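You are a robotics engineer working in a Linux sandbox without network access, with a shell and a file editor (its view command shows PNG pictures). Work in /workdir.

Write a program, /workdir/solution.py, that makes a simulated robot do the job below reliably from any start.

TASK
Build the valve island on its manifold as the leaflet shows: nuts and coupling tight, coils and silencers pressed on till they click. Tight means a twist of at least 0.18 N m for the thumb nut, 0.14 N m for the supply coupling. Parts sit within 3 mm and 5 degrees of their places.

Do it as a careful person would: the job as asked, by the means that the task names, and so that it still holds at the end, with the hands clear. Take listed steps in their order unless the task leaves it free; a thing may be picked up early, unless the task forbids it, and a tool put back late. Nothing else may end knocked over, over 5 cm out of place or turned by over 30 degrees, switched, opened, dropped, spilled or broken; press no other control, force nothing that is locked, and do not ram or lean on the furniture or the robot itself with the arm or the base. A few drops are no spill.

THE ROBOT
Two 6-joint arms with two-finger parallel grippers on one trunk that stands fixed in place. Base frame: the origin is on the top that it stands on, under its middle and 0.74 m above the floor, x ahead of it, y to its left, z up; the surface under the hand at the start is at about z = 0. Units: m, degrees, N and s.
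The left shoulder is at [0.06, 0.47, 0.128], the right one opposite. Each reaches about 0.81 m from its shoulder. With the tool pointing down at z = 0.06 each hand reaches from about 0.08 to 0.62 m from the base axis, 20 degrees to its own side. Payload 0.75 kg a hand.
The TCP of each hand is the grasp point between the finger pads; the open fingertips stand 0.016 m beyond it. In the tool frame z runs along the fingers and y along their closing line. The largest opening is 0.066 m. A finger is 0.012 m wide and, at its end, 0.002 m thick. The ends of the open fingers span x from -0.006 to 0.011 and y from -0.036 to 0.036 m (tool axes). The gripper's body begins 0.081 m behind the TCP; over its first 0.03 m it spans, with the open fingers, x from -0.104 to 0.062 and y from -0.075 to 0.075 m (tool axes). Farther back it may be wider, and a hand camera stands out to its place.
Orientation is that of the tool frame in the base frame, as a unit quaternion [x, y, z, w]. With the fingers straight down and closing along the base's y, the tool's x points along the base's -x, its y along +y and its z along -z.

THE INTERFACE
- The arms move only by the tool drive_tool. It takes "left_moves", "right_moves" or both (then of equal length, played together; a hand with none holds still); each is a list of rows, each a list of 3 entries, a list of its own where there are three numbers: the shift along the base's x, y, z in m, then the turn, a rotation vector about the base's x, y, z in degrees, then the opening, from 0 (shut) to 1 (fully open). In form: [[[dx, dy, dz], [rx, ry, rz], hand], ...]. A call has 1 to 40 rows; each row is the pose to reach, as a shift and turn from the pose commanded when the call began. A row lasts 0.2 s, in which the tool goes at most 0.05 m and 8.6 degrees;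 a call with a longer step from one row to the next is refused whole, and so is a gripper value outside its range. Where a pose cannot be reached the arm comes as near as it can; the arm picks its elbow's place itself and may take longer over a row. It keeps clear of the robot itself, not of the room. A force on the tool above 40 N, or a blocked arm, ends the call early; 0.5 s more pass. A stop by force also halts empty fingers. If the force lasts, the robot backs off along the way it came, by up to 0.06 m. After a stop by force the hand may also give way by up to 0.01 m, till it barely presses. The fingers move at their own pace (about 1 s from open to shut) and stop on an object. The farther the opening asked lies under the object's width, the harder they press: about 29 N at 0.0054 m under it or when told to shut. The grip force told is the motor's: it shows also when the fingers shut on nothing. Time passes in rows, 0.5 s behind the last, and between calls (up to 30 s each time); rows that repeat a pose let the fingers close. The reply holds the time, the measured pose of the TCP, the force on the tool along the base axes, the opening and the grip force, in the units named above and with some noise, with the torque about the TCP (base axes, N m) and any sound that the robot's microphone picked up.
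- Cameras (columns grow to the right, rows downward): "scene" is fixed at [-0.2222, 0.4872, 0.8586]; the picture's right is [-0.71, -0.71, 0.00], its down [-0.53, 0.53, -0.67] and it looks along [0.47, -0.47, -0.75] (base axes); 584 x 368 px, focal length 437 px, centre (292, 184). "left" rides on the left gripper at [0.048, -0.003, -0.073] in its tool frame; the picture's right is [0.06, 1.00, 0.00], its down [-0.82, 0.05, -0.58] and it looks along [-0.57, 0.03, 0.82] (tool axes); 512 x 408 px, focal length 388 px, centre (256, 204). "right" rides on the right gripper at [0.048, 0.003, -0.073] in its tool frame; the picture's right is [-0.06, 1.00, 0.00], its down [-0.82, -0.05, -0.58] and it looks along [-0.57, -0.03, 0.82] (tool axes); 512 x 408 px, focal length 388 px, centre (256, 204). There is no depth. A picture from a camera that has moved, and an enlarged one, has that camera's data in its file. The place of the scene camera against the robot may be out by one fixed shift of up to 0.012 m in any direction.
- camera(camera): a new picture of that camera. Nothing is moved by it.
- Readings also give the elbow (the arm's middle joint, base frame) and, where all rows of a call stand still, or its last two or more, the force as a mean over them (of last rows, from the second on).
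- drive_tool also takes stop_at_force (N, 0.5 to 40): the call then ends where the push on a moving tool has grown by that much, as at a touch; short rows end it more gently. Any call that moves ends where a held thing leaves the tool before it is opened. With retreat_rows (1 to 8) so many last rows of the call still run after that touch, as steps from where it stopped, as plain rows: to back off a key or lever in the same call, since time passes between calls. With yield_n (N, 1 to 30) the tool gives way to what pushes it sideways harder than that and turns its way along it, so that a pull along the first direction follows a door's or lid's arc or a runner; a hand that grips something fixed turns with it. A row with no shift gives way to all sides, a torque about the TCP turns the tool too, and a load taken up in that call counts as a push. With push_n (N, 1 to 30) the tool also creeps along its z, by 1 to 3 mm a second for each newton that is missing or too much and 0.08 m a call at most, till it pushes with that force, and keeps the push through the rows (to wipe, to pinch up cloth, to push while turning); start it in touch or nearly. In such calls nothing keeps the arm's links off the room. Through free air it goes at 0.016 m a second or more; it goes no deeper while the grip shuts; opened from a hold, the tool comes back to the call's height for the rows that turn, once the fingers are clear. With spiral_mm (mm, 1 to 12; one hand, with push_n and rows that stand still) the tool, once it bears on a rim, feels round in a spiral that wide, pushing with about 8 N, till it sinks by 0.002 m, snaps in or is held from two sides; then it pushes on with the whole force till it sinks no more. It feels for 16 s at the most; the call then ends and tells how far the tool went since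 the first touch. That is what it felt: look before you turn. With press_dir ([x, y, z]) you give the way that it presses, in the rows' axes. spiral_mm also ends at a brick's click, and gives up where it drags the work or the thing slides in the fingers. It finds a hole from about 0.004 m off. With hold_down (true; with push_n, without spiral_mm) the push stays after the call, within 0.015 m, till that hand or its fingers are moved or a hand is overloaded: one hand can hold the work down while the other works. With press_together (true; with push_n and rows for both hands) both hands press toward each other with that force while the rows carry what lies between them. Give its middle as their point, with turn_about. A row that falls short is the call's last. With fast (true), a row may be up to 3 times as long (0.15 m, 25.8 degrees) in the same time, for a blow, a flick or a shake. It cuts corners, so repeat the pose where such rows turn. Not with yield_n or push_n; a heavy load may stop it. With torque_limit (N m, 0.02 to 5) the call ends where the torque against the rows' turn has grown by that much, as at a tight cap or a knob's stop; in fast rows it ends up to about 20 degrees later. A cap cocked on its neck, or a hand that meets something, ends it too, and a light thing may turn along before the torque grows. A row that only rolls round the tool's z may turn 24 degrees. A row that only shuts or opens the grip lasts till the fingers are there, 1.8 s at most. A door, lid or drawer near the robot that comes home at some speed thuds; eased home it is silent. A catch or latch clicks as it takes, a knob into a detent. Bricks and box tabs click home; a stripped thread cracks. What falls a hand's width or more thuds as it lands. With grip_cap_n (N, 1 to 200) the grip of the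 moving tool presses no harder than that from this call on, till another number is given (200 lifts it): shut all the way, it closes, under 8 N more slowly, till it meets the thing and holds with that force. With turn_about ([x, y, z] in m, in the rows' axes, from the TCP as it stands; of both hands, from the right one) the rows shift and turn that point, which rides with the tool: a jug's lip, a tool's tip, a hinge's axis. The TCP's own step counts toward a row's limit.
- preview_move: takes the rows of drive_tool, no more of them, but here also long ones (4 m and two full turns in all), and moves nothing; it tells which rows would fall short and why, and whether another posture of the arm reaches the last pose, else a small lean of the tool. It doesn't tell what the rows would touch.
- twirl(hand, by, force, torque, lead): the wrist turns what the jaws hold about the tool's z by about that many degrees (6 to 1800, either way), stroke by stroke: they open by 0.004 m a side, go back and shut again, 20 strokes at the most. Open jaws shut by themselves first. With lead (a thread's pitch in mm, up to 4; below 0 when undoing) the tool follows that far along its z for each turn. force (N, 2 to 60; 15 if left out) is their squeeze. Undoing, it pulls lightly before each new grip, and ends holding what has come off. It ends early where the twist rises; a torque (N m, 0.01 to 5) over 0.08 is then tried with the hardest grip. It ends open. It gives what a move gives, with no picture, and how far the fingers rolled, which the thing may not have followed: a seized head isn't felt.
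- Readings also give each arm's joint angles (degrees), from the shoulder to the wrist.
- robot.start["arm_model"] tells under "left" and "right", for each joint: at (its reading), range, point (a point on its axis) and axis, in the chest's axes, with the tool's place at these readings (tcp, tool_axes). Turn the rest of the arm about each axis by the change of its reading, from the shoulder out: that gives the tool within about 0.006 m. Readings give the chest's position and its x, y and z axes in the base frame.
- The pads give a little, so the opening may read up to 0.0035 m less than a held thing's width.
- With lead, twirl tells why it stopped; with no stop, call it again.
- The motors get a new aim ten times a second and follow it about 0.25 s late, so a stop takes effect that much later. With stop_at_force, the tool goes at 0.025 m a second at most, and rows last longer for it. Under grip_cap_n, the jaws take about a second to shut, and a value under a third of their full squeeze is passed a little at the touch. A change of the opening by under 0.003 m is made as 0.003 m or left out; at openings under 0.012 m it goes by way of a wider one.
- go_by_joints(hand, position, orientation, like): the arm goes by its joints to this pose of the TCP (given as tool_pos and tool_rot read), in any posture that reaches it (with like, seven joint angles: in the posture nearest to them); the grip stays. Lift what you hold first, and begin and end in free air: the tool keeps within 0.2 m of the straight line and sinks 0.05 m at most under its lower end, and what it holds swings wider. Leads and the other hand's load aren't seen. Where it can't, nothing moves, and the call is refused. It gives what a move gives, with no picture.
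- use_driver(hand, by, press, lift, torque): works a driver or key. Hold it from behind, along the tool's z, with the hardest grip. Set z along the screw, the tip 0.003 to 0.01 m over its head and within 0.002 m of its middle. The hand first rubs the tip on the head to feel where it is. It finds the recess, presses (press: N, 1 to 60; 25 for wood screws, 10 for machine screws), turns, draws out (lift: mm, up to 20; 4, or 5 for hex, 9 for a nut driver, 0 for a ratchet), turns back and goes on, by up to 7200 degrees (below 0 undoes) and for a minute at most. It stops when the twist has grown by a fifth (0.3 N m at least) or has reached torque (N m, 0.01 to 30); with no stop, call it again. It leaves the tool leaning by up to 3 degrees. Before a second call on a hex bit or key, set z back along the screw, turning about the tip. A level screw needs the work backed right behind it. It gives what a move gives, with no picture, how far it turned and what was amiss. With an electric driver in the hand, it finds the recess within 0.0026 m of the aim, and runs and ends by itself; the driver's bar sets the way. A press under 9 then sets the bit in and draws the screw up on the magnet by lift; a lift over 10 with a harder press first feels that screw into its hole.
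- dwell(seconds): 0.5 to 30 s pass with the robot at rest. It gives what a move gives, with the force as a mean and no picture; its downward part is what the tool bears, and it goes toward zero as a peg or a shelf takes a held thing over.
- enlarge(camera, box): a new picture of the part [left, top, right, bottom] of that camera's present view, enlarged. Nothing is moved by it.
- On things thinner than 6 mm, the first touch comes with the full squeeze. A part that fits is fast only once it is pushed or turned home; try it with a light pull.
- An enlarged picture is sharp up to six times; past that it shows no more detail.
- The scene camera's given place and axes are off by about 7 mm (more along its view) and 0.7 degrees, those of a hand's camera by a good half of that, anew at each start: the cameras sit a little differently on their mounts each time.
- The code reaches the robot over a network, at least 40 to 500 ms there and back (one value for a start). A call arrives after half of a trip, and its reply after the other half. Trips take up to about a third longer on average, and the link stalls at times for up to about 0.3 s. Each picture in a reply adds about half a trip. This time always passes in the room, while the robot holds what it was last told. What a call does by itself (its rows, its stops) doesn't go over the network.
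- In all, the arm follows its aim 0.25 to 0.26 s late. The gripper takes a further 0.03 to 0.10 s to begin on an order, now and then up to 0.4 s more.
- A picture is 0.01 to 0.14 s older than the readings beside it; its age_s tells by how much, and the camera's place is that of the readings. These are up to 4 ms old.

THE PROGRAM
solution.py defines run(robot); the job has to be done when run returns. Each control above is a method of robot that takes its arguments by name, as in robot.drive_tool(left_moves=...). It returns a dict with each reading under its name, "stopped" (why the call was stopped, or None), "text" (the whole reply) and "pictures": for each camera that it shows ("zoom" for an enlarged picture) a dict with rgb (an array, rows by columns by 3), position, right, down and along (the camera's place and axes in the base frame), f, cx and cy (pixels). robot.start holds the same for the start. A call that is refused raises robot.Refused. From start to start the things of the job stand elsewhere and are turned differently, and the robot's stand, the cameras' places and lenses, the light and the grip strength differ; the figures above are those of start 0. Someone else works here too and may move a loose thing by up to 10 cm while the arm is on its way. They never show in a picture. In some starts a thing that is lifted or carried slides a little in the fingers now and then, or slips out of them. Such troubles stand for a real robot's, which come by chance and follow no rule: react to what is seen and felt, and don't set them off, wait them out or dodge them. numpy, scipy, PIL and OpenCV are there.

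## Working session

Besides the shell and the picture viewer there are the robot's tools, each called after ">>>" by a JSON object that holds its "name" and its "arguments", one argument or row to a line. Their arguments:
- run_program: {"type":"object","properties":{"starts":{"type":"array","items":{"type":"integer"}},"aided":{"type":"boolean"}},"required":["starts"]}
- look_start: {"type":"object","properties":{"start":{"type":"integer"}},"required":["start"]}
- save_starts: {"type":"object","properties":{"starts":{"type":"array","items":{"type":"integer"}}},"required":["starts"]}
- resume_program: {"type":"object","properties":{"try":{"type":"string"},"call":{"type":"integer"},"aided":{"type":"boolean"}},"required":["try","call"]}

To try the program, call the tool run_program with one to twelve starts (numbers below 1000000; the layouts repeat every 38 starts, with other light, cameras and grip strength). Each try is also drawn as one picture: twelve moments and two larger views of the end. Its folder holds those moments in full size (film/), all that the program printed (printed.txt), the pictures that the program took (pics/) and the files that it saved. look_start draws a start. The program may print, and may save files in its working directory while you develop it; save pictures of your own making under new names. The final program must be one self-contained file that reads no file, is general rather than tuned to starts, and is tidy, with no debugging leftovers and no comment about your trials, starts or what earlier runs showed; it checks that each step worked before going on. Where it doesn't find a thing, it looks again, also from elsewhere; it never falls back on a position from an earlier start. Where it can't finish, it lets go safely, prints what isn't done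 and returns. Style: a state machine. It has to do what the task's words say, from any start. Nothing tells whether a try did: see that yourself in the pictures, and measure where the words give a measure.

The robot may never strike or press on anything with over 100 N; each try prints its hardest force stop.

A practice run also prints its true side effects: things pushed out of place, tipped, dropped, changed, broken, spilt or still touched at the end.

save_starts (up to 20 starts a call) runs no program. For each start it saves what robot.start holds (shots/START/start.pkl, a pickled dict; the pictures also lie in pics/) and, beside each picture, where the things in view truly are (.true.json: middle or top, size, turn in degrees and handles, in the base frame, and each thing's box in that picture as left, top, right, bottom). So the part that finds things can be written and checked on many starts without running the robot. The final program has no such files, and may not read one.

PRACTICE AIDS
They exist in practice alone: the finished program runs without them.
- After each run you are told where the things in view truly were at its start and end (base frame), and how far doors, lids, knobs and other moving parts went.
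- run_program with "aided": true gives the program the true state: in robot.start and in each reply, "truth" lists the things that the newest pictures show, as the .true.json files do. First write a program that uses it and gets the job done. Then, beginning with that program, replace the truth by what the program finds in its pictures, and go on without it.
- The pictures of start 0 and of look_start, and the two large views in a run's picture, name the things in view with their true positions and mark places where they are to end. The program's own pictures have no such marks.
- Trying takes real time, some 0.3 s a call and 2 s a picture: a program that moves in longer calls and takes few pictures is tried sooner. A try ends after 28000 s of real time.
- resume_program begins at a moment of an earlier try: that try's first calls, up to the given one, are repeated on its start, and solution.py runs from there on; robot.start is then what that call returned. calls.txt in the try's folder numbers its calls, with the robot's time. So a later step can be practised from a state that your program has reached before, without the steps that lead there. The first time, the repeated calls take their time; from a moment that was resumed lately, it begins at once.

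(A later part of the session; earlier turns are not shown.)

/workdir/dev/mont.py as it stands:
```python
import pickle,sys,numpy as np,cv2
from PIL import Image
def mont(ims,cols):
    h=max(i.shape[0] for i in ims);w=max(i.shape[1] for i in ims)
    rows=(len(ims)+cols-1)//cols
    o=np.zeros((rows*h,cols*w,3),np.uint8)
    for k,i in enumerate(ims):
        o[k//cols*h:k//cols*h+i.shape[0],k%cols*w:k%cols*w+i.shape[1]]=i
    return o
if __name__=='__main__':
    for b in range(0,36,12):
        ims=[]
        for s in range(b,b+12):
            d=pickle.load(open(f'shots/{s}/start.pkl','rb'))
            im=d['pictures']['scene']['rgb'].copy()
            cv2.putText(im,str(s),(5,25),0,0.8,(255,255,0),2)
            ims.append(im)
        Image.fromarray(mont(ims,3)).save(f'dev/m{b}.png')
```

```bash
cd /workdir && cat src/g_calib.py src/h_map.py src/i_parts.py
```

```text
# ---------------------------------------------------------------------------------------------
# Calibration: the joints' offsets, the cameras' mounts and the manifold's place, from sightings
# of the fingers and of the manifold, which stands level on the table.
# ---------------------------------------------------------------------------------------------

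OFFSET_SPREAD = np.array([1.5, 1.0, 1.0, 3.5, 2.5, 2.5])
MOUNT_SPREAD = np.array([4, 4, 4, 0.4, 0.4, 0.4])


def whitener(information, floor):
    """Scales a twist's error to unit spread, given that no fit is better than `floor`."""
    covariance = np.linalg.inv(information + 1e-6 * np.eye(6)) + np.diag(np.square(floor))
    return np.linalg.cholesky(np.linalg.inv(covariance)).T


def place_on_table(x, y, angle):
    return shift(x, y) @ spin(Z, angle)


class Calibration:
    def __init__(self, arms):
        self.arms = arms
        self.manifold = None
        self.finger_sightings = {}
        self.sightings = []

    def sight_fingers(self, arm, views):
        """The fingers are what stays dark in all views; their outline tells the camera's mount."""
        lightest = np.max([cv2.GaussianBlur(view.rgb * view.gain, (0, 0), 0.8) for view in views], axis=0)
        picture = dict(rgb=np.minimum(lightest, 130), f=views[0].f, cx=views[0].centre[0] + 0.5, cy=views[0].centre[1] + 0.5)
        view = View(picture, DOWN @ arm.given_mount)
        shape, prior = fingers(round(arm.width)), belief([5, 5, 5, 0.4, 0.4, 0.4])
        starts = [search(shape, shift(z=z) @ DOWN, view, [], 12, 0.6)[0] for z in (-8, -4, 0, 4, 8)]
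        best = max((fit(shape, DOWN, [view], prior, (), (3, 2, 1, 0.5), T) for T in starts), key=lambda f: f.amount)
        arm.mount = inv(best.T) @ view.camera
        self.finger_sightings[arm] = (inv(arm.mount), whitener(best.information + prior, [0.5, 0.2, 0.5, 0.3, 0.3, 0.3]))
        return best.quality

    def sight_manifold(self, view, found):
        self.sightings.append((view.arm, view.q, inv(view.camera) @ found.T,
                               whitener(found.information, [0.6, 0.6, 0.6, 0.3, 0.2, 0.15])))

    def errors(self, values):
        manifold = inv(place_on_table(*values[:3]))
        errors = []
        for arm, own in zip(self.arms, values[3:].reshape(-1, 12)):
            mount = arm.given_mount @ from_twist(own[6:])
            seen, scale = self.finger_sightings[arm]
            errors += [own[:6] / OFFSET_SPREAD, own[6:] / MOUNT_SPREAD, scale @ twist_of(mount @ seen)]
            errors += [scale @ twist_of(manifold @ arm.chain.forward(q + own[:6]) @ mount @ seen)
                       for by, q, seen, scale in self.sightings if by is arm]
        return np.concatenate(errors)

    def solve(self):
        values = np.concatenate([[*self.manifold[:2, 3], heading(self.manifold)]] +
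                                [np.r_[arm.offset, twist_of(inv(arm.given_mount) @ arm.mount)] for arm in self.arms])
        values = least_squares(self.errors, values, loss="soft_l1", f_scale=2.0, x_scale="jac", max_nfev=25).x
        self.manifold = place_on_table(*values[:3])
        for arm, own in zip(self.arms, values[3:].reshape(-1, 12)):
            arm.offset, arm.mount, arm.drift = own[:6], arm.given_mount @ from_twist(own[6:]), np.eye(4)


def refresh(views):
    """Gives earlier views the cameras' poses as they are known now."""
    for view in views:
        view.camera = view.arm.tool_at(view.q) @ view.arm.mount


def as_seen(view, T, place, turn):
    """The information on a known thing's pose, when the camera is out by about so much."""
    A = adjoint(inv(view.camera) @ T)
    return A.T @ belief([place] * 3 + [turn] * 3) @ A


def seek_manifold(view, guesses, blockers, span):
    """The best fit of the manifold within `span` of any of the guesses."""
    tries = [search(MANIFOLD, T, view, blockers, span, max(span / 18, 0.5)) + (T,) for T in guesses]
    fits = []
    for start, _, T in sorted(tries, key=lambda item: -item[1])[:3]:
        start = search(MANIFOLD, start, view, blockers, span / 5, max(span / 40, 0.3))[0]
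        reaches = [r for r in (8, 5, 3, 2, 1.2, 0.7) if r <= max(span / 4, 2)]
        fits.append(fit(MANIFOLD, T, [view], as_seen(view, T, 2 + span / 4, 0.5 + span / 16), blockers, reaches, start))
    return max(fits, key=lambda f: f.amount)


# ---------------------------------------------------------------------------------------------
# The table from above: where the manifold and the leaflet stand, and where else something lies.
# ---------------------------------------------------------------------------------------------

TABLE = (-40, 680, -660, 660)


def cover(view, shape, T, grow=0):
    """The pixels of a view that a shape covers."""
    mask = np.zeros(view.rgb.shape[:2], np.uint8)
    for hull in shape.hulls:
        c = apply(inv(view.camera) @ T, hull[4])
        front, back = c[c[:, 2] > 10], c[c[:, 2] <= 10]
        if len(front):
            cuts = [a + (back - a) * ((a[2] - 10) / (a[2] - back[:, 2:])) for a in front]
            c = np.vstack([front] + cuts)
            outline = cv2.convexHull((view.centre + view.f * c[:, :2] / c[:, 2:]).astype(np.float32))
            cv2.fillConvexPoly(mask, np.round(outline).astype(np.int32), 1)
    return cv2.dilate(mask, cv2.getStructuringElement(cv2.MORPH_ELLIPSE, (2 * grow + 1,) * 2)) > 0


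def own_fingers(view, margin=1.5):
    return fingers(round(view.width)), view.camera @ inv(view.arm.mount), margin


def covered(view, things, grow):
    return np.any([cover(view, shape, T, grow) for shape, T, *_ in things + [own_fingers(view)]], axis=0)


def robot_stands(arms):
    return [(MAST, np.eye(4))] + [(ARM_STAND, shift(*arm.chain.shoulder[:2])) for arm in arms]


def grid(cell):
    xs, ys = np.arange(TABLE[0], TABLE[1], cell), np.arange(TABLE[2], TABLE[3], cell)
    return np.stack(np.meshgrid(xs, ys, indexing="ij"), -1).astype(float)


def from_above(view, z, cell, hidden, image=None):
    """The view's colours (or another image of it) on the level z, NaN where it shows none."""
    image = view.blurred(cell / 3) if image is None else image
    cells = grid(cell)
    pixels, depth = view.project(np.dstack([cells, np.full(cells.shape[:2], z)]))
    seen = view.inside(pixels) & (depth > 30)
    column, row = np.moveaxis(np.clip(np.round(pixels), 0, view.size - 1).astype(int), -1, 0)
    return np.where((seen & ~hidden[row, column])[..., None], image[row, column], np.nan)


def middling(maps):
    return np.ma.median(np.ma.masked_invalid(maps), axis=0).filled(np.nan)


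def best_places(layers, angles, cell):
    """Poses on the table, best first, at which the kernels fit their maps: (map, kernel) pairs,
    each kernel a function of x and y in the thing's frame."""
    cells, found = grid(cell), []
    span = np.arange(-260, 260 + cell, cell)
    around = np.stack(np.meshgrid(span, span, 0, indexing="ij"), -1)[:, :, 0]
    for angle in angles:
        x, y, _ = np.moveaxis(apply(spin(Z, -angle), around), -1, 0)
        score = sum(cv2.filter2D(np.nan_to_num(image).astype(np.float32), -1, kernel(x, y).astype(np.float32),
                                 borderType=cv2.BORDER_CONSTANT) for image, kernel in layers)
        at = np.unravel_index(np.argmax(score), score.shape)
        found.append((score[at], place_on_table(*cells[at], angle)))
    return [T for _, T in sorted(found, key=lambda item: -item[0])]


def within(x, y, box, grow=0):
    return (x > box[0] - grow) & (x < box[1] + grow) & (y > box[2] - grow) & (y < box[3] + grow)


def evenly(mask):
    return mask / mask.sum()


def guess_manifold(views, stands):
    """A light block within a black rim, within the grey table."""
    low, high = (np.array([from_above(view, z, 4, covered(view, stands, 4)).mean(2) for view in views]) for z in (10, DECK))
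    dark = np.clip((70 - np.fmin.reduce(low)) / 25, -1, 1)
    light = np.clip((np.fmax.reduce(high) - 120) / 40, -1, 1)
    layers = [(dark, lambda x, y: evenly(within(x, y, PLATE) & ~within(x, y, BLOCK))
               - 0.7 * evenly(within(x, y, PLATE, 24) & ~within(x, y, PLATE, 8))),
              (light, lambda x, y: 0.5 * evenly(within(x, y, BLOCK)))]
    return best_places(layers, np.arange(0, 180, 2.5), 4)[0]


def guess_leaflet(views, things):
    """Paper, lighter and warmer than the table, that begins at a straight foot."""
    maps = [from_above(view, 0, 4, covered(view, things, 4)) for view in views]
    colour = middling(maps)
    colour = colour / np.nanmedian(colour, axis=(0, 1))
    paper = np.clip(2 * (colour[..., 0] - 1.15) + 6 * (colour[..., 0] - colour[..., 2] - 0.08), -1, 1)
    face = (-210, 210, 0, 40)
    layers = [(paper, lambda x, y: evenly(within(x, y, face)) - 0.7 * evenly(within(x, y, (-210, 210, -30, 0)))
               - 0.3 * evenly(within(x, y, (-240, 240, -30, 30)) & (np.abs(x) > 210)))]
    return best_places(layers, np.arange(-150, -30, 1.5), 4)[0]


def guess_tape(views, things):
    """A yellow line along the table."""
    colour = middling([from_above(view, 0, 4, covered(view, things, 4)) for view in views])
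    yellow = ramp((colour[..., 0] - colour[..., 2]) / colour.sum(2), 0.1, 0.3)
    line = (-6, 6, -250, 250)
    return best_places([(yellow, lambda x, y: evenly(within(x, y, line)))], np.arange(-15, 15.5, 1), 4)[0]


# ---------------------------------------------------------------------------------------------
# Recognising the loose parts by their colours and their edges.
# ---------------------------------------------------------------------------------------------

def sharp_edges(view):
    """For each pixel and each of eight directions: whether a sharp edge runs near it (0 to 255).
    Shadows and the table's sheen are soft and do not show."""
    rgb = view.rgb.astype(np.float32) * view.gain
    fine = cv2.GaussianBlur(rgb, (0, 0), 0.9) - cv2.GaussianBlur(rgb, (0, 0), 2.7)
    slope = (cv2.Sobel(fine, -1, 1, 0) + 1j * cv2.Sobel(fine, -1, 0, 1)) / 4
    slope = np.take_along_axis(slope, np.abs(slope).argmax(2)[..., None], 2)[..., 0]
    strength = 255 * np.abs(slope) ** 2 / (np.abs(slope) ** 2 + 50)
    near = max(1, round(1.6 * view.f * abs(view.camera[2, 2]) / view.camera[2, 3]))
    disc = cv2.getStructuringElement(cv2.MORPH_ELLIPSE, (2 * near + 1,) * 2)
    layers = ((strength * np.cos(np.angle(slope) - k * np.pi / 8) ** 4).astype(np.uint8) for k in range(8))
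    return np.dstack([cv2.GaussianBlur(cv2.dilate(layer, disc), (0, 0), near / 2) for layer in layers])


class Colours:
    """How each pixel of a view differs from the bare table, and how well it suits each look.
    Nothing tells where it is `hidden`, only colours tell before `black` things, and yellow tells
    nothing on the `tape`."""

    def __init__(self, view, hidden, black, tape):
        rgb = view.blurred(0.7) + 4
        small = cv2.resize(rgb, None, fx=0.25, fy=0.25, interpolation=cv2.INTER_AREA)
        free = cv2.resize((hidden | black).astype(np.float32), small.shape[1::-1], interpolation=cv2.INTER_AREA) == 0
        free &= (np.ptp(small, axis=2) < 0.3 * small.mean(2)) & (small.mean(2) > 45)
        table = usual = np.median(small[free], axis=0) if free.any() else np.full(3, 120.0)
        sigma = 0.25 * 30 * view.f / view.camera[2, 3]
        for tolerance in (0.5, 0.25, 0.18):
            weight = (free & (np.abs(np.log(small / table)).max(2) < tolerance)).astype(np.float32)
            table = ((cv2.GaussianBlur(small * weight[..., None], (0, 0), sigma) + 0.01 * usual)
                     / (cv2.GaussianBlur(weight, (0, 0), sigma) + 0.01)[..., None])
        r, g, b = np.moveaxis(rgb / cv2.resize(table, rgb.shape[1::-1]), -1, 0)
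        level, warmth = (r + g + b) / 3, (r - b) / (r + b + 0.3)
        hue = (g - b) / np.maximum(r - b, 0.05)
        warm, cool = ramp(warmth, 0.08, 0.22), ramp(warmth, -0.12, -0.25)
        grey = 1 - warm - cool
        dark, light = grey * ramp(level, 0.72, 0.45), grey * ramp(level, 1.12, 1.4)
        plain = grey - dark - light
        suits = {
            "black": dark - 0.25 * plain - 0.5 * light - warm - cool,
            "white": light + 0.05 * plain - 0.1 * dark - warm - cool,
            "metal": 0.6 * light + 0.3 * dark - 0.05 * plain - warm - cool,
            "brass": warm * (2 * ramp(hue, 0.4, 0.65) - 0.7) - 0.7 * plain - 0.3 * dark - cool,
            "amber": warm * (2 * ramp(hue, 0.15, 0.35) * ramp(hue, 0.9, 0.72) - 0.7) - 0.7 * plain - 0.3 * (dark + light) - cool,
            "red": warm * (2.3 * ramp(hue, 0.35, 0.15) - 0.8) - 0.7 * plain - 0.3 * (dark + light) - cool,
            "blue": 1.3 * cool - 0.6 * plain - warm,
            "bore": dark,
        }
        telling = (~hidden * (1 - tape * warm * ramp(hue, 0.6, 0.68)))[..., None]
        suits = np.dstack([suits[look] * (~black | (look in ("brass", "amber", "red", "blue"))) for look in LOOKS])
        self.suits = (suits * telling).astype(np.float16)
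        self.odd = (np.dstack([np.where(black, 1 - grey, 1 - plain), cool]) * telling).astype(np.float32)
        self.view, self.hidden, self.edges = view, hidden, sharp_edges(view)

    def at(self, image, pixels, layers):
        """For an array of pixels (point, place, 2): the image's values, each point's in its own layer."""
        column, row = np.moveaxis(np.clip(np.round(pixels), 0, self.view.size - 1).astype(int), -1, 0)
        return image[row, column, layers.astype(int)[:, None]] * self.view.inside(pixels)

    def share_seen(self, place, radius=24):
        """How much of the table round a place the view shows."""
        pixels, depth = self.view.project(np.c_[place + np.vstack([circle(radius, 12), circle(radius / 3, 6)]), np.full(18, 10)])
        column, row = np.clip(pixels, 0, self.view.size - 1).astype(int).T
        return (self.view.inside(pixels) & (depth > 30) & ~self.hidden[row, column]).mean()

    def sharpness(self, contour, shifts):
        """For each of a contour's points and each shift (pixels): whether a sharp edge runs along it (0 to 1)."""
        directions = np.round(np.arctan2(contour.normal[:, 1], contour.normal[:, 0]) * 8 / np.pi) % 8
        return self.at(self.edges, contour.pixels[:, None] + shifts, directions) / 255

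    def score(self, shape, T, shifts):
        """For each shift of its image (pixels): the area (mm2) on which the shape's colours show."""
        eye = apply(inv(T), self.view.camera[:3, 3])
        facing = np.einsum("ij,ij->i", unit(eye - shape.spots[:, :3]), shape.spots[:, 3:6])
        spots, facing = shape.spots[facing > 0.15], facing[facing > 0.15]
        shown = ~shape.hides(eye, spots[:, :3] + 0.05 * spots[:, 3:6], -0.02)
        spots, facing = spots[shown], facing[shown]
        pixels = self.view.project(apply(T, spots[:, :3]))[0][:, None] + shifts
        return (facing * spots[:, 6]) @ self.at(self.suits, pixels, spots[:, 7])


def odd_places(colours):
    """Places on the table where something is to be seen, the clearest first."""
    odd = middling([from_above(c.view, 10, 3, c.hidden, c.odd)[..., 0] for c in colours])
    odd = cv2.GaussianBlur(np.nan_to_num(odd).astype(np.float32), (0, 0), 2.6)
    odd -= median_filter(odd, size=(1, 61))
    peaks = (odd == maximum_filter(odd, size=13)) & (odd > 0.12) & within(*np.moveaxis(grid(3), -1, 0), TABLE, -25)
    return grid(3)[peaks][np.argsort(-odd[peaks])]


def guess_bar(colours):
    blue = middling([from_above(c.view, BAR_HEIGHT, 4, c.hidden, c.odd) @ [0.3, 1] for c in colours])
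    box = (-110, 110, -8, 8)
    kernel = lambda x, y: evenly(within(x, y, box)) - evenly(within(x, y, box, 24) & ~within(x, y, box, 6))
    return best_places([(blue, kernel)], np.arange(0, 180, 2.5), 4)[0]


def evidence(shape, T, colours, blockers):
    """How much in a view speaks for the shape at exactly this pose."""
    c = Contour(shape, T, colours.view, blockers, most=120)
    if len(c.index) < 10:
        return 0.0
    edges = (c.weight * np.where(c.look[:, 3] > 0, 1, 0.6)) @ (c.response(c.pixels[:, None], 1.0) - 0.3)
    return (edges * 5 / np.median(c.scale) + colours.score(shape, T, np.zeros((1, 2))) / 25)[0]


def rough_evidence(shape, T, colours, blockers, moves):
    """How much in a view speaks for the shape near T, for each of these moves along the table."""
    view, middle = colours.view, apply(T, shape.middle)
    c = Contour(shape, T, view, blockers, most=120)
    if len(c.index) < 10:
        return np.zeros(len(moves))
    shifts = view.project(middle + moves)[0] - view.project(middle)[0]
    edges = c.weight @ (colours.sharpness(c, shifts) - 0.3)
    return edges * 5 / np.median(c.scale) + colours.score(shape, T, shifts) / 25


def solidity(shape, T, colours, blockers):
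    """The share of the shape's outline along which sharp edges run; a shadow has few."""
    c = Contour(shape, T, colours.view, blockers, most=200)
    if len(c.index) < 10:
        return 0.0
    weight = c.weight * ~colours.hidden[tuple(np.round(c.pixels).astype(int).T[::-1])]
    return weight @ colours.sharpness(c, 0)[:, 0] / (weight.sum() + 5)


def slid_along(shape, T, colours, blockers, span):
    """The shape, slid along the table to where the views speak for it most: that much, and its pose."""
    steps = np.arange(-span, span + 1, 3)
    moves = np.stack(np.meshgrid(steps, steps, 0), -1).reshape(-1, 3)
    scores = [rough_evidence(shape, T, c, blockers(c.view), moves).reshape(len(steps), -1) for c in colours]
    total = np.mean([maximum_filter(score, 3) + 0.2 * score for score in scores], axis=0)
    return total.max(), pose(moves[np.argmax(total)]) @ T


def on_table(T, spread=10.0, lift=1.0):
    """The information on the pose of a part that rests on the table."""
    A = np.kron(np.eye(2), T[:3, :3])
    return A.T @ belief([spread, spread, lift, 0.7, 0.7, 15]) @ A


def nearest_rest(kind, T):
    return max(kind.rests, key=lambda rest: rest[2, :3] @ T[2, :3])


def settled(kind, T):
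    """The pose, laid flat on the table in the nearest way that the part can lie."""
    rest = nearest_rest(kind, T)
    turn = T[:3, :3] @ rest[:3, :3].T
    angle = np.degrees(np.arctan2(turn[1, 0] - turn[0, 1], turn[0, 0] + turn[1, 1]))
    return place_on_table(*apply(T, kind.shape.middle)[:2], angle) @ rest


class Part:
    """A loose part, with the evidence that it is of this kind and lies so, and the shares of its
    edges that showed exactly and roughly. Of a vague part little more than its place is known."""

    def __init__(self, kind, T, evidence=100.0, quality=1.0, solidity=1.0):
        self.kind, self.T, self.evidence, self.quality, self.solidity = kind, T, evidence, quality, solidity
        self.confirmed = self.vague = False
        self.barred = set()    # (arm, grip) with which it could not be taken

    @property
    def place(self):
        return apply(self.T, self.kind.shape.middle)[:2]

    @property
    def fallen(self):
        return all(rest[2, :3] @ self.T[2, :3] < 0.99 for rest in self.kind.usual)

    @property
    def on_edge(self):
        return self.kind is BAR and self.fallen and not self.perched

    @property
    def perched(self):
        return apply(self.T, self.kind.shape.corners)[:, 2].min() > 8

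    def lies_like(self, other):
        axes = [2] if self.kind.round else [2, 1] if self.kind.period == 360 else []
        return self.kind is other.kind and all(angle_between(self.T[:3, k], other.T[:3, k]) < 25 for k in axes)


def weigh(kind, T, colours, blockers):
    """Fits a part near this pose to each view by itself, as their cameras are a little out."""
    poses, scores = [], []
    for c in colours:
        start = slid_along(kind.shape, T, [c], blockers, 3)[1]
        found = fit(kind.shape, T, [c.view], on_table(T, 4), blockers(c.view), (4, 2.5, 1.2, 0.7), start)
        seen = kind.shape, found.T, c, blockers(c.view)
        poses.append(found.T)
        scores.append((evidence(*seen), found.quality, solidity(*seen)))
    return Part(kind, settled(kind, poses[np.argmax(scores, axis=0)[0]]), *np.mean(scores, axis=0))


def recognise(place, colours, blockers, kinds, fallen=()):
    """The parts that may lie near this place, the likeliest first. The kinds in `fallen` may lie in any way."""
    found = []
    for kind in kinds:
        rests = kind.rests if kind in fallen else kind.usual
        for rest in rests:
            angles = range(0, kind.period if abs(rest[2, 2]) > 0.99 else 360, 4 if kind is BAR else 20)
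            tries = [slid_along(kind.shape, shift(*place) @ spin(Z, angle) @ rest, colours, blockers, 18) for angle in angles]
            tries.sort(key=lambda item: -item[0])
            found += [weigh(kind, T, colours, blockers) for _, T in tries[:3 if len(rests) == 1 else 2]]
    return sorted(found, key=lambda part: -part.evidence)
```

```bash
cd /workdir && cp -r src dev/src_ctx8 && cat dev/nt.sh dev/rl.py dev/ed.py; for s in 5 11 12; do grep -n "TROUBLE" runs/032_start$s/notes.txt; done
```

```text
#!/bin/bash
# nt.sh run from-pattern to-pattern exclude-regex
f=/workdir/runs/${1/_/_start}/notes.txt
awk -v a="$2" -v b="$3" '$1>=a&&$1<=b' $f | grep -v -E "SNAP|at grasp|lifted${4:+|$4}" | cut -c1-200 | sed 's/\.\([0-9]\)[0-9]\([] ]\)/.\1\2/g; s/-0\.0\([] ]\)/0\1/g; s/\.0\([] ]\)/\1/g; s/ None//g; s/; the commanded pose is now the measured one//'
# raw log: rl.py run from to [name]
from util import *
L=pickle.load(open(f'/workdir/runs/{sys.argv[1].replace("_","_start")}/log.pkl','rb')); b=L[0].get('base',0)
for i in range(int(sys.argv[2]),int(sys.argv[3])+1):
    e=L[i-b]; r=e['r']; h=[k[:-6] for k in e['kw'] if k.endswith('_moves')]
    if not h: print(i,e['name']); continue
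    h=h[0]; m=e['kw'][h+'_moves']
    T=[(np.round(np.array(t['centre'])*1000).astype(int).tolist(),t['yaw'],t['tilt']) for t in r.get('truth',[]) if len(sys.argv)>4 and sys.argv[4] in t['name'] and np.linalg.norm(np.array(t['centre'])-r[h+'_tool_pos'])<0.05]
    print(i,h[0],len(m),'op%.1f'%(m[-1][2]*66),'w%.1f'%(r[h+'_gripper_width']*1000),'gf',r[h+'_gripper_force'],'p',np.round(np.array(r[h+'_tool_pos'])*1000,1),'roll',r[h+'_joint angles'][6],'F',r[h+'_force'],'Tz',r[h+'_torque'][2],T,(r['stopped'] or '')[:70],r.get('heard') or '')
def sub(f,a,b):
    f='/workdir/src/'+f.replace('.py','')+'.py'; s=open(f).read(); assert s.count(a)==1,(f,a,s.count(a)); open(f,'w').write(s.replace(a,b))

def between(f,a,b,new):
    f='/workdir/src/'+f.replace('.py','')+'.py'; s=open(f).read(); i=s.index(a); j=s.index(b,i) if b else len(s); open(f,'w').write(s[:i]+new+s[j:])
257:298 TROUBLE the part slipped out of the left hand
382:460 TROUBLE the thumb nut is not between the fingers
107:152 TROUBLE the part slipped out of the left hand
418:473 TROUBLE the thumb nut is not between the fingers
598:647 TROUBLE the part slipped out of the right hand
266:328 TROUBLE the thumb nut is not between the fingers
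283:342 TROUBLE the part slipped out of the left hand
506:657 TROUBLE no clear way for the right arm
```

```bash
cd /workdir/dev && ./nt.sh 032_5 425 462; python3 rl.py 032_5 446 460 nut
```

```text
426    regrip -1.50
427 stroke 186.5 [-1.2 -2.3 -2.5 -1.2 -0.3] 0 -0.12x 24.3 STOP
427    TRUE [277 -68 83] 59 0
431 tighten (0.22x 0.27x 0.30x) 24.3
431    TRUE [277 -68 83] 49 0
434 released [-1.3 -2.1 -2.7 -1.4 -0.3 -60.6]
436 STATE inspect
438 inspect thumb nut 2 0.5 0.7 [0.3 0 -0.2 0.9 -0.1 -4.5] (0.7 0.7 0.1 0.1 0.25)
438    TRUE [277 -68 83] 49 0
438 STATE choose
438 MOVE thumb nut 1 left 6 0 False [282.8 126.7] [282.8 126.7 76]
438 STATE approach
441 island 0.7 313.5 [-1.7 0.3 -0.2 -0.3 -0.4 -0.1]
443 reached 1.4
443 STATE grasp
444 between 0.7 [0.4 -0.1 -0.1 0.2 -0.4 4.9] [-1.3 0.8 -1.4]
446 gripped 24.5 26 24.2 [0 0 -1.2 -0.1 0 -5.1]
446 sector (-164 164)
447 pulled 0 [0.3 -1.3 -1.4 -1 -0.7 -34.6] (-0.4 0.9 -13.80)
447    TRUE [277 128 84] 137 0
448 STATE fasten
449 stroke 97.6 [-2.3 -1.2 -1.9 -0.9 -1.2] 0 -0.05x 24.5 STOP
449    TRUE [277 128 84] 39 0
456 tighten (0.23x 0.37x 0.27x 0.20x 0.21x 0.20x) 24.5
456    TRUE [277 128 84] 11 0
460    regrip 0.58
460 TROUBLE the thumb nut is not between the fingers
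460 STATE after_drop
446 l 1 op0.0 w24.5 gf 24.2 p [279.6 131.2  91.4] roll -35.5 F [0.1, 0.4, -0.2] Tz 0.01 [([277, 128, 84], 137.0, 0)]  
447 l 3 op0.0 w24.5 gf 23.9 p [279.5 131.1  91.4] roll -35.5 F [-0.4, 0.9, -13.8] Tz 0.0 [([277, 128, 84], 137.0, 0)]  
448 l 3 op0.0 w24.5 gf 23.9 p [279.7 131.3  91.5] roll -35.5 F [2.4, -2.7, 10.7] Tz 0.0 [([277, 128, 84], 137.0, 0)]  
449 l 16 op0.0 w24.5 gf 24.5 p [278.1 133.3  91.1] roll -133.1 F [1.3, -1.2, 0.7] Tz -0.06 [([277, 128, 84], 39.0, 0)] stopped in row 13 (left hand): the torque grew by the amount asked; th 
450 l 3 op0.0 w24.5 gf 24.0 p [278.1 133.3  91.1] roll -132.8 F [-3.9, 4.5, 4.8] Tz 0.01 [([277, 128, 84], 39.0, 0)]  
451 l 1 op0.0 w24.5 gf 23.4 p [278.1 133.4  91.1] roll -136.2 F [-4.3, 7.0, 3.4] Tz 0.23 [([277, 128, 84], 36.0, 0)]  
452 l 1 op0.0 w24.5 gf 24.0 p [278.1 133.6  91.1] roll -140.6 F [-3.2, 4.6, 8.4] Tz 0.36 [([277, 128, 84], 32.0, 0)]  
453 l 1 op0.0 w24.5 gf 24.0 p [278.1 133.7  91.1] roll -146.0 F [-3.7, 5.3, 5.8] Tz 0.26 [([277, 128, 84], 27.0, 0)]  
454 l 1 op0.0 w24.5 gf 24.1 p [278.2 133.8  91.1] roll -151.1 F [-3.7, 6.6, 3.0] Tz 0.19 [([277, 128, 84], 21.0, 0)]  
455 l 1 op0.0 w24.5 gf 23.9 p [278.2 133.8  91.1] roll -156.3 F [-4.6, 6.8, 2.6] Tz 0.21 [([277, 128, 84], 16.0, 0)]  
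456 l 1 op0.0 w24.5 gf 23.9 p [278.3 133.9  91.1] roll -161.3 F [-4.3, 7.0, 2.2] Tz 0.2 [([277, 128, 84], 11.0, 0)]  
457 l 3 op0.0 w24.5 gf 23.6 p [278.3 133.9  91.1] roll -161.3 F [-3.7, 6.0, 4.2] Tz -0.05 [([277, 128, 84], 11.0, 0)]  
458 l 1 op32.0 w32.5 gf 0.0 p [277.4 132.8  91.2] roll -161.3 F [-0.7, -1.3, -0.9] Tz 0.0 [([277, 128, 84], 11.0, 0)]  
459 l 37 op32.0 w30.2 gf 0.0 p [255.9 116.   90.1] roll 137.8 F [-14.9, -12.5, 0.8] Tz -0.42 [([277, 128, 84], 11.0, 0)]  
460 l 1 op0.0 w0.0 gf 18.0 p [271.1 114.3  91.7] roll 138.7 F [2.0, -22.4, -5.2] Tz -0.27 [([277, 128, 84], 10.0, 0)]  
```

```bash
cd /workdir/dev && ./nt.sh 032_11 450 475; python3 rl.py 032_11 460 473 nut; ./nt.sh 032_12 305 330; python3 rl.py 032_12 318 328 nut
```

```text
450 tighten (0.22x 0.33x 0.34x) 24.3
450    TRUE [277 -268 83] 90 0
453 released [-1.7 -0.5 0 -1.3 1.5 -45.4]
455 STATE inspect
457 inspect thumb nut 2 0.6 0.7 [0.1 -0.4 -0.6 -0.1 -1 -4.1] (0.7 0.7 0.1 0.1 0.23)
457    TRUE [277 -268 83] 90 0
457 STATE choose
457 MOVE thumb nut 1 right 6 0 False [283.8 -66.6] [283.8 -66.6 76]
457 STATE approach
459 island 0.6 291.3 [-0.8 0.2 0.5 0.4 -0.2 0]
461 reached 1.2
461 STATE grasp
462 between 0.7 [0.6 -0.2 0 -0.1 -0.2 -1.8] [-0.2 0.7 -1]
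466 gripped 24.5 26 30.8 [-0.4 0.2 0.1 0 -0.2 1.6]
466 sector (-164 164)
467 pulled 0 [1.3 1 -2.3 0 -1.1 53] (1 3.3 -13.10)
467    TRUE [277 -72 84] 18 0
468 STATE fasten
469 stroke 16.4 [1.6 0.8 -2.2 0 -1] 0 0.06x 24.3
469    TRUE [277 -72 84] 2 0
473    regrip -2.50
473 TROUBLE the thumb nut is not between the fingers
473 STATE after_drop
305 dipped [-0.2 0 7 -0.2 1 -0.2]
305    TRUE [277 28 91] 138 0
306 pushed [-0.2 0 6.9 -0.2 0.9 -0.2]
306    TRUE [277 28 91] 138 0
307 stroke 167.3 [-0.3 -0.2 5.6 -1.9 -0.7] 6.8 0.05x 24.2
307    TRUE [277 28 90] -30 0
308 pulled 2.1 [-0.1 -0.4 7.8 -2 -0.7 -167.7] (-4.1 9.9 -19.40)
308    TRUE [277 28 90] -31 0
309 STATE fasten
313    regrip 0.26
314 stroke 300.1 [0.2 -0.1 5.6 -1.7 -0.5] 5.7 0.05x 24.2
314    TRUE [277 28 89] 30 0
318    regrip 0.55
319 stroke 300 [-0.3 -0.4 5 -1.9 -0.7] 4.7 0.06x 24.2
319    TRUE [277 28 88] 89 0
323    regrip -0.29
324 stroke 300 [-0.5 -0.5 2.7 -2.3 -0.4] 3.6 0.06x 24.2
324    TRUE [277 28 87] 149 0
328    regrip -1.53
328 TROUBLE the thumb nut is not between the fingers
328 STATE after_drop
318 l 1 op0.0 w24.2 gf 27.8 p [276.6  32.  100.5] roll 136.3 F [-1.2, 4.9, 1.0] Tz 0.06 [([277, 28, 89], 30.0, 0)]  
319 l 37 op0.0 w24.2 gf 27.9 p [276.2  31.9  99.9] roll -163.7 F [-2.7, 4.8, 0.0] Tz 0.06 [([277, 28, 88], 89.0, 0)]  
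320 l 3 op0.0 w24.2 gf 28.1 p [276.2  31.9  99.9] roll -164.0 F [-4.2, 6.1, -0.4] Tz -0.01 [([277, 28, 88], 89.0, 0)]  
321 l 1 op32.0 w32.2 gf 0.0 p [276.3  31.8 100. ] roll -164.0 F [-2.7, 4.2, -0.7] Tz -0.01 [([277, 28, 88], 89.0, 0)]  
322 l 37 op32.0 w32.2 gf 0.1 p [276.6  32.5  98.6] roll 136.1 F [-1.1, 0.3, 1.2] Tz -0.02 [([277, 28, 88], 89.0, 0)]  
323 l 1 op0.0 w24.4 gf 28.2 p [276.5  32.5  98.6] roll 136.3 F [-3.7, 5.4, -0.4] Tz 0.02 [([277, 28, 88], 89.0, 0)]  
324 l 37 op0.0 w24.2 gf 27.8 p [275.9  32.   97.5] roll -163.8 F [-4.8, 7.0, -0.4] Tz 0.06 [([277, 28, 87], 149.0, 0)]  
325 l 3 op0.0 w24.2 gf 27.8 p [276.   32.   97.5] roll -164.0 F [-4.0, 6.3, 0.2] Tz 0.04 [([277, 28, 87], 149.0, 0)]  
326 l 1 op32.0 w32.2 gf 0.2 p [276.4  31.5  97.5] roll -164.0 F [-0.9, 0.5, 0.7] Tz 0.0 [([277, 28, 87], 149.0, 0)]  
327 l 37 op32.0 w32.5 gf 0.7 p [253.4  18.4  95.7] roll 134.7 F [-8.6, -10.5, -6.3] Tz -0.29 [([277, 28, 87], 155.0, 0)]  
328 l 1 op0.0 w0.0 gf 19.6 p [258.4  18.2  96.6] roll 135.9 F [-5.6, -13.2, 0.5] Tz -0.12 [([277, 28, 87], 101.0, 0)]  Traceback (most recent call last):
  File "/workdir/dev/rl.py", line 8, in <module>
    T=[(np.round(np.array(t['centre'])*1000).astype(int).tolist(),t['yaw'],t['tilt']) for t in r.get('truth',[]) if len(sys.argv)>4 and sys.argv[4] in t['name'] and np.linalg.norm(np.array(t['centre'])-r[h+'_tool_pos'])<0.05]
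                                                                                                                                                                                                          ~^^^^^^^^^^^^^^^
KeyError: 'right_tool_pos'
```

```bash
cd /workdir/dev && sed -i "s/    if not h: print(i,e\['name'\]); continue/    if not h or e['name']=='preview_move': print(i,e['name']); continue/" rl.py && cat > stops.py <<'EOF'
# stops.py run...: force stops and other stops other than torque
from util import *
for run in sys.argv[1:]:
    L=pickle.load(open(f'/workdir/runs/{run.replace("_","_start")}/log.pkl','rb')); b=L[0].get('base',0)
    N=[l.split() for l in open(f'/workdir/runs/{run.replace("_","_start")}/notes.txt') if ' STATE ' in l or ' MOVE ' in l]
    for i,e in enumerate(L):
        s=e['r'].get('stopped')
        if s and 'torque grew' not in s:
            st=[n for n in N if int(n[0])<i+b and n[1]=='STATE'][-1][2]; mv=[n for n in N if int(n[0])<i+b and n[1]=='MOVE']
            print(run,i+b,st,' '.join(mv[-1][2:5]) if mv else '',s[:110])
EOF
python3 stops.py 032_3 032_5 032_8 032_9 032_11 032_12 032_13 032_14
```

```text
032_5 298 relay thumb nut 2 stopped in row 12 (left hand): the held thing left the tool; the commanded pose is now the measured one
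032_8 208 bring clamp bar left stopped in row 6 (left hand): the held thing left the tool; the commanded pose is now the measured one
032_11 152 grasp blanking block on stopped in row 5 (left hand): the held thing left the tool; the commanded pose is now the measured one
032_11 647 relay silencer 2 right stopped in row 32 (right hand): the held thing left the tool; the commanded pose is now the measured one
032_12 342 grasp thumb nut 1 stopped in row 4 (left hand): the held thing left the tool; the commanded pose is now the measured one
032_12 804 approach silencer 2 right stopped in row 9 (right hand): the force on the tool changed by as much as was asked; the commanded pose now l
032_12 817 grasp silencer 2 right stopped in row 4 (right hand): the force on the tool passed its limit at 48 N (the readings are from after the
032_13 196 bring silver valve on stopped in row 7 (right hand): the held thing left the tool; the commanded pose is now the measured one
032_13 400 grasp thumb nut 2 stopped in row 5 (right hand): the held thing left the tool; the commanded pose is now the measured one
032_14 524 fasten coil on station stopped in row 5 (right hand): the force on the tool passed its limit at 40 N (the readings are from after the
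032_14 552 fasten coil on station stopped in row 5 (right hand): the force on the tool passed its limit at 40 N (the readings are from after the
```

```bash
cd /workdir/dev && ./nt.sh 032_12 795 830; python3 rl.py 032_12 802 818 silencer; ./nt.sh 032_14 515 528;  python3 rl.py 032_14 519 526 coil
```

```text
795 STATE inspect
797 inspect silencer 1 0.6 0.8 [0 0 -0.8 0 -0.1 9.5] (0.8 0.8 0.4 0.3 0.35)
797    TRUE [320 28 64] -158 0
797 STATE choose
797 MOVE silencer 2 right 211 10.6 True [230.8 -226.9] [110 -60 0]
797 STATE approach
801 hover silencer 81.2 0.8 TRUE silenc d4 z9 yaw157 tilt94
802    close 0.8 [0.2 -1.2 0.2 0 -0.2 -0.7]
804 reached 5.1 stopped in row 9 (right hand): the force on the tool changed by as much as was asked; the commanded pose now lies on the row's line, as far along as the tool got
805 STATE choose
805 MOVE silencer 2 right 232 11.3 True [231.2 -225.7] [110 -60 0]
805 STATE approach
807 hover silencer 55.7 0.8 TRUE silenc d4 z9 yaw157 tilt94
808    close 0.8 [0 0.3 0.6 0 -0.7 0.9]
812 reached 3.4
812 STATE grasp
813 between 0.7 [0.2 0 -1.4 0 0.1 0] [-3.7 -2.4 4.1]
818 gripped 17.4 18 27.7 [10 2.3 -4.1 -1.8 -1 -3.8]
819 STATE relay
821 held 0.8 0.8 71 [0.9 0 2.1 0.6 0 0] 
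825 released [0.8 -5.5 0.9 0 -0.9 -1]
827 STATE choose
827 MOVE silencer 2 right 28 0 False [112.3 -56.9] [317.6 -167.7 44]
827 STATE approach
829 hover silencer 48.8 0.8 TRUE silenc d3 z20 yaw-46 tilt0
830    close 0.7 [0 1.1 1.5 0.2 -0.3 -8.1]
802 enlarge
803 preview_move
804 r 10 op26.0 w25.7 gf 0.1 p [ 218.4 -204.    23.5] roll -39.8 F [-2.6, -0.9, 6.6] Tz 0.07 [([235, -228, 9], 157.0, 94)] stopped in row 9 (right hand): the force on the tool changed by as muc 
805 r 5 op26.0 w26.3 gf 0.2 p [ 219.3 -206.7   62.5] roll -46.6 F [0.4, 1.7, -1.2] Tz 0.12 []  
806 r 38 op26.0 w26.3 gf 0.1 p [ 189.7 -190.6   55.4] roll 145.3 F [-0.2, -1.3, 0.0] Tz -0.07 []  
807 camera
808 enlarge
809 preview_move
810 r 10 op26.0 w25.7 gf 0.1 p [ 218.2 -200.5   21.1] roll 149.3 F [-7.2, 0.5, 6.0] Tz -0.03 [([235, -228, 9], 157.0, 94)]  
811 r 4 op26.0 w26.3 gf 0.1 p [ 218.  -201.2   21.1] roll 148.7 F [-11.2, 5.9, 2.2] Tz 0.01 [([235, -228, 9], 157.0, 94)]  
812 r 4 op26.0 w26.8 gf 1.2 p [ 218.  -201.5   21.1] roll 148.7 F [-14.5, 6.0, 2.3] Tz 0.35 [([235, -228, 9], 157.0, 94)]  
813 camera
814 r 4 op26.0 w27.0 gf 2.3 p [ 217.8 -201.9   21.9] roll 148.0 F [-17.5, 12.0, -10.3] Tz 0.38 [([235, -228, 9], 157.0, 94)]  
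815 r 4 op26.0 w26.3 gf 0.0 p [ 234.7 -213.3   33.9] roll 148.3 F [0.4, 1.2, 0.1] Tz 0.08 [([235, -228, 9], 157.0, 94)]  
816 r 4 op26.0 w24.7 gf 0.0 p [ 231.6 -211.2   27.2] roll 149.4 F [-2.6, -8.0, 21.7] Tz -0.02 [([234, -227, 9], 78.0, 94)]  
817 r 4 op26.0 w25.5 gf 0.1 p [ 231.2 -212.5   27. ] roll 149.9 F [-3.9, -2.9, 2.5] Tz 0.03 [([234, -227, 9], 78.0, 94)] stopped in row 4 (right hand): the force on the tool passed its limit  
818 r 1 op0.0 w17.4 gf 27.7 p [ 231.9 -211.5   27.7] roll 150.1 F [0.8, -0.8, -0.3] Tz 0.02 [([233, -229, 9], 80.0, 94)]  
516 aligned (0 0) [-0.1 0.2 31.7 0.3 -0.7 0] 2
517 dipped [0.6 -0.7 20.6 -0.1 -1.7 0]
517    TRUE [313 -13 114] -90 3
518 sunk 14 [1 -1.3 14.1 0 0.1 -0.2]
518 STATE fasten
519 sunk -3 [0.7 -1.2 0.9 0 0.3 -0.3]
520 pushed 6 [1.1 -1.4 0.5 -0.5 0.7 -0.9] (7.9 9.1 14.30)
521 pushed 12 [1.2 -1.9 0.4 -1.6 1.5 -1.5] (9.1 7.2 18.00)
522 pushed 18 [1.6 -2 0.4 -2 1.6 -1.7] (14.1 13.1 22.40)
523 pushed 24 [1.7 -2.8 -0.3 -3 2.1 -2.2] (18.2 15.3 26.10)
524 pushed 30 [0.5 -3.7 -0.9 -3.4 2.5 -2.3] (2.4 5.1 1.90) stopped in row 5 (right hand): the force on the tool passed its limit at 40 N (the readings are from after the stop); the commanded p
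526 released [0.7 -3.7 -1.7 -3.4 2.4 -2.3]
528 STATE inspect_loose
519 r 11 op0.0 w22.9 gf 33.3 p [305.  -26.9 105.7] roll -103.9 F [-1.9, -3.6, -1.7] Tz 0.07 [([312, -14, 94], -90.0, 2)]  
520 r 5 op0.0 w22.9 gf 33.2 p [305.  -27.3 105.4] roll -103.6 F [7.9, 9.1, 14.3] Tz -0.01 [([312, -14, 93], -91.0, 1)]  
521 r 5 op0.0 w22.9 gf 33.0 p [305.  -27.5 105.7] roll -103.8 F [9.1, 7.2, 18.0] Tz 0.09 [([312, -14, 93], -92.0, 1)]  
522 r 5 op0.0 w22.9 gf 33.1 p [305.  -27.9 105.8] roll -103.8 F [14.1, 13.1, 22.4] Tz 0.13 [([312, -14, 93], -92.0, 1)]  
523 r 5 op0.0 w22.9 gf 33.3 p [304.6 -28.  105.3] roll -103.9 F [18.2, 15.3, 26.1] Tz 0.13 [([312, -15, 93], -92.0, 1)]  
524 r 5 op0.0 w22.9 gf 33.0 p [303.9 -26.9 104.8] roll -104.0 F [2.4, 5.1, 1.9] Tz 0.0 [([312, -14, 94], -92.0, 1)] stopped in row 5 (right hand): the force on the tool passed its limit  
525 r 5 op0.0 w22.9 gf 33.3 p [304.  -26.7 104.7] roll -104.0 F [0.2, 2.7, 6.3] Tz -0.04 [([312, -14, 93], -92.0, 1)]  
526 r 1 op28.0 w28.1 gf 0.1 p [303.9 -27.1 104. ] roll -104.0 F [1.4, 1.9, 2.3] Tz -0.01 [([312, -14, 93], -92.0, 0)]  
```

```bash
cd /workdir/dev && ./nt.sh 032_12 328 470 "TRUE|regrip|stroke|island|held|error"; ./nt.sh 032_12 640 665
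```

```text
328 TROUBLE the thumb nut is not between the fingers
328 STATE after_drop
331 STATE inspect_loose
333 inspect thumb nut 1 0.6 0.8 [0 -0.5 3.4 1.1 0.5 3.6] (0.8 0.8 0.8 0.8 0.12)
333 STATE choose
333 MOVE thumb nut 1 left 2 0 False [276.1 28.6] [276.7 28.7 76]
333 STATE approach
338 reached 0.9
338 STATE grasp
339 between 0.7 [0.1 -0.3 -0.1 0 -0.3 -6.5] [-0.8 0.1 0.7]
340 gripped 25.2 26 28.1 [-0.7 0.1 0.7 -0.1 -0.2 6.5]
340 sector (-164 164)
341 pulled 4 [0 0.6 9.3 2.5 2.4 -85.9] (-5.2 12 -18.00)
342 TROUBLE the part slipped out of the left hand
342 STATE after_drop
345 STATE inspect_loose
347 inspect thumb nut 1 0.6 0.8 [0.4 -0.2 3.1 0.1 1.7 -8.3] (0.8 0.8 0.8 0.7 0.28)
347 STATE choose
347 MOVE thumb nut 1 left 6 0 False [276.5 28] [276.7 28.7 76]
347 STATE approach
352 reached 1.3
352 STATE grasp
353 between 0.6 [0.6 0.3 0.3 0.3 0 1.3] [-0.6 0.9 -1.6]
355 gripped 25 26 27.7 [0.4 -0.6 -1.3 -0.3 0 -1.4]
355 sector (-164 164)
356 pulled 0.3 [1.9 -1.6 1.7 -1.3 -0.7 -37.7] (-1.9 4.1 -19.50)
357 STATE fasten
366 released [-2.5 0.9 0.7 -1.2 0.1 -28]
368 STATE inspect
370 inspect thumb nut 1 0.6 0.8 [0 0 2.7 0.3 1.4 5] (0.8 0.8 0.8 0.2 0.25)
370 STATE choose
370 MOVE thumb nut 2 left 5 3.9 True [397.9 20.2] [110 50 0]
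370 STATE approach
373    close 0.7 [-0.3 0.8 0 -0.2 0.4 -18.5]
376 reached 0.5
376 STATE grasp
377 between 0.8 [0.2 0 -0.1 -1.2 0.1 11.3] [-0.1 0.6 -0.3]
378 gripped 25 26 28 [-0.2 0.2 -0.3 -1 0 -11.4]
379 STATE relay
386 released [1.3 0.6 -2.2 0 -0.1 0.2]
388 STATE choose
388 MOVE thumb nut 2 right 5 0 False [110.6 48.4] [274.6 -167.2 76]
388 STATE approach
392 STATE search
396 guess [137 -30] thumb nut 81.20
400 STATE choose
400 MOVE thumb nut 2 right 3 0 False [136.7 -28] [274.6 -167.2 76]
400 STATE approach
403    close 0.8 [0.3 -1.6 1.8 0.1 0.5 7]
406 reached 1.3
406 STATE grasp
407 between 0.7 [0 0.3 -0.6 -0.6 -0.3 -36.5] [0.3 -1.8 0]
410 gripped 25 26 28.3 [-0.1 0.3 0.8 -0.1 0.9 36.6]
411 STATE bring
411 sector (-164 164)
413 STATE slide_on
417 aligned (0 0) [0.5 0.2 14.2 0 0 0] 0
418 dipped [0.4 -0.4 5.5 -1.1 -0.4 0]
419 pushed [0.3 -0.4 5.5 -1 -0.3 0]
421 pulled 0.1 [0.6 -0.9 4.6 -0.5 0 -168.7] (-5.1 -5.8 -18.30)
422 STATE fasten
462 tighten (0.20x 0.26x 0.29x 0.34x) 24.4
465 released [0.1 -0.8 -2.8 -1 -0.2 -137.8]
467 STATE inspect
469 inspect thumb nut 2 0.5 0.7 [0 -0.1 -0.6 1 0 3.8] (0.7 0.7 0.1 0.1 0.23)
469 STATE choose
469 MOVE thumb nut 1 left 6 0 False [276.7 28.7] [276.7 28.7 76]
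469 STATE approach
640 held 0.7 0.6 100.5 [0 0.1 0.1 0.3 -0.1 0] 
640 island 0.6 200.3 [-0.7 0 0.1 -0.1 -0.4 -0.1]
640 error [-1.3 0.2 47.5 0 -1.3 -0.3]
640 STATE slide_on
642 held 0.6 0.6 102.7 [0 0.2 0.1 0.5 -0.2 0] 
642 island 0.6 190.9 [0.1 0 0.2 0 0.2 0]
643 held 0.5 0.5 146.6 [0 0.4 0.5 0.5 0 -0.1] 
643 error [0.3 -1.1 31.9 0 0.3 0]
646 aligned (0 0) [0.5 -0.3 32.2 0 0.4 0] 3
647 dipped [1.5 0.1 19.4 -0.7 -0.8 -0.1]
647    TRUE [312 -13 92] -90 0
647    TRUE [312 -53 112] -90 1
648 sunk 14 [1.8 0.3 13.2 0.1 -0.2 -0.4]
648 STATE fasten
649 sunk -3 [0 0.3 1.1 0.1 0.6 -0.5]
650 pushed 6 [0.2 0.2 1 0.1 0.6 -0.5] (1.6 4 12.70)
651 pushed 12 [0.1 0.3 0 0.1 0.6 -0.5] (5.4 9.8 18.40) snap
653 released [1.2 -0.2 0.1 0 0.3 -0.5]
655 STATE inspect
657 inspect coil on station 2 0.6 0.6 [0.2 0 0 0 -0.2 -1.2] (0.6 0.6 0.2 0.2 0.2 0.15)
657    TRUE [312 -13 92] -90 0
657 STATE choose
657 MOVE coil on station 4 right 0 5.6 False [205.5 -503.9] [304.1 -126.5 78]
657 STATE approach
657 TROUBLE no clear way for the right arm
657 STATE recover
658 STATE choose
658 MOVE coil on station 4 right 0 5.6 False [205.5 -503.9] [304.1 -126.5 78]
658 STATE approach
660 hover coil 61 0.7 TRUE coil d5 z14 yaw172 tilt0
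661    close 0.6 [-0.5 -0.2 0.7 0.6 0.4 -0.7]
662 CANNOT REACH
663 STATE choose
663 MOVE coil on station 4 right 2 6.4 False [206 -503.6] [304.1 -126.5 78]
663 STATE approach
665 hover coil 76.7 0.7 TRUE coil d5 z14 yaw172 tilt0
```

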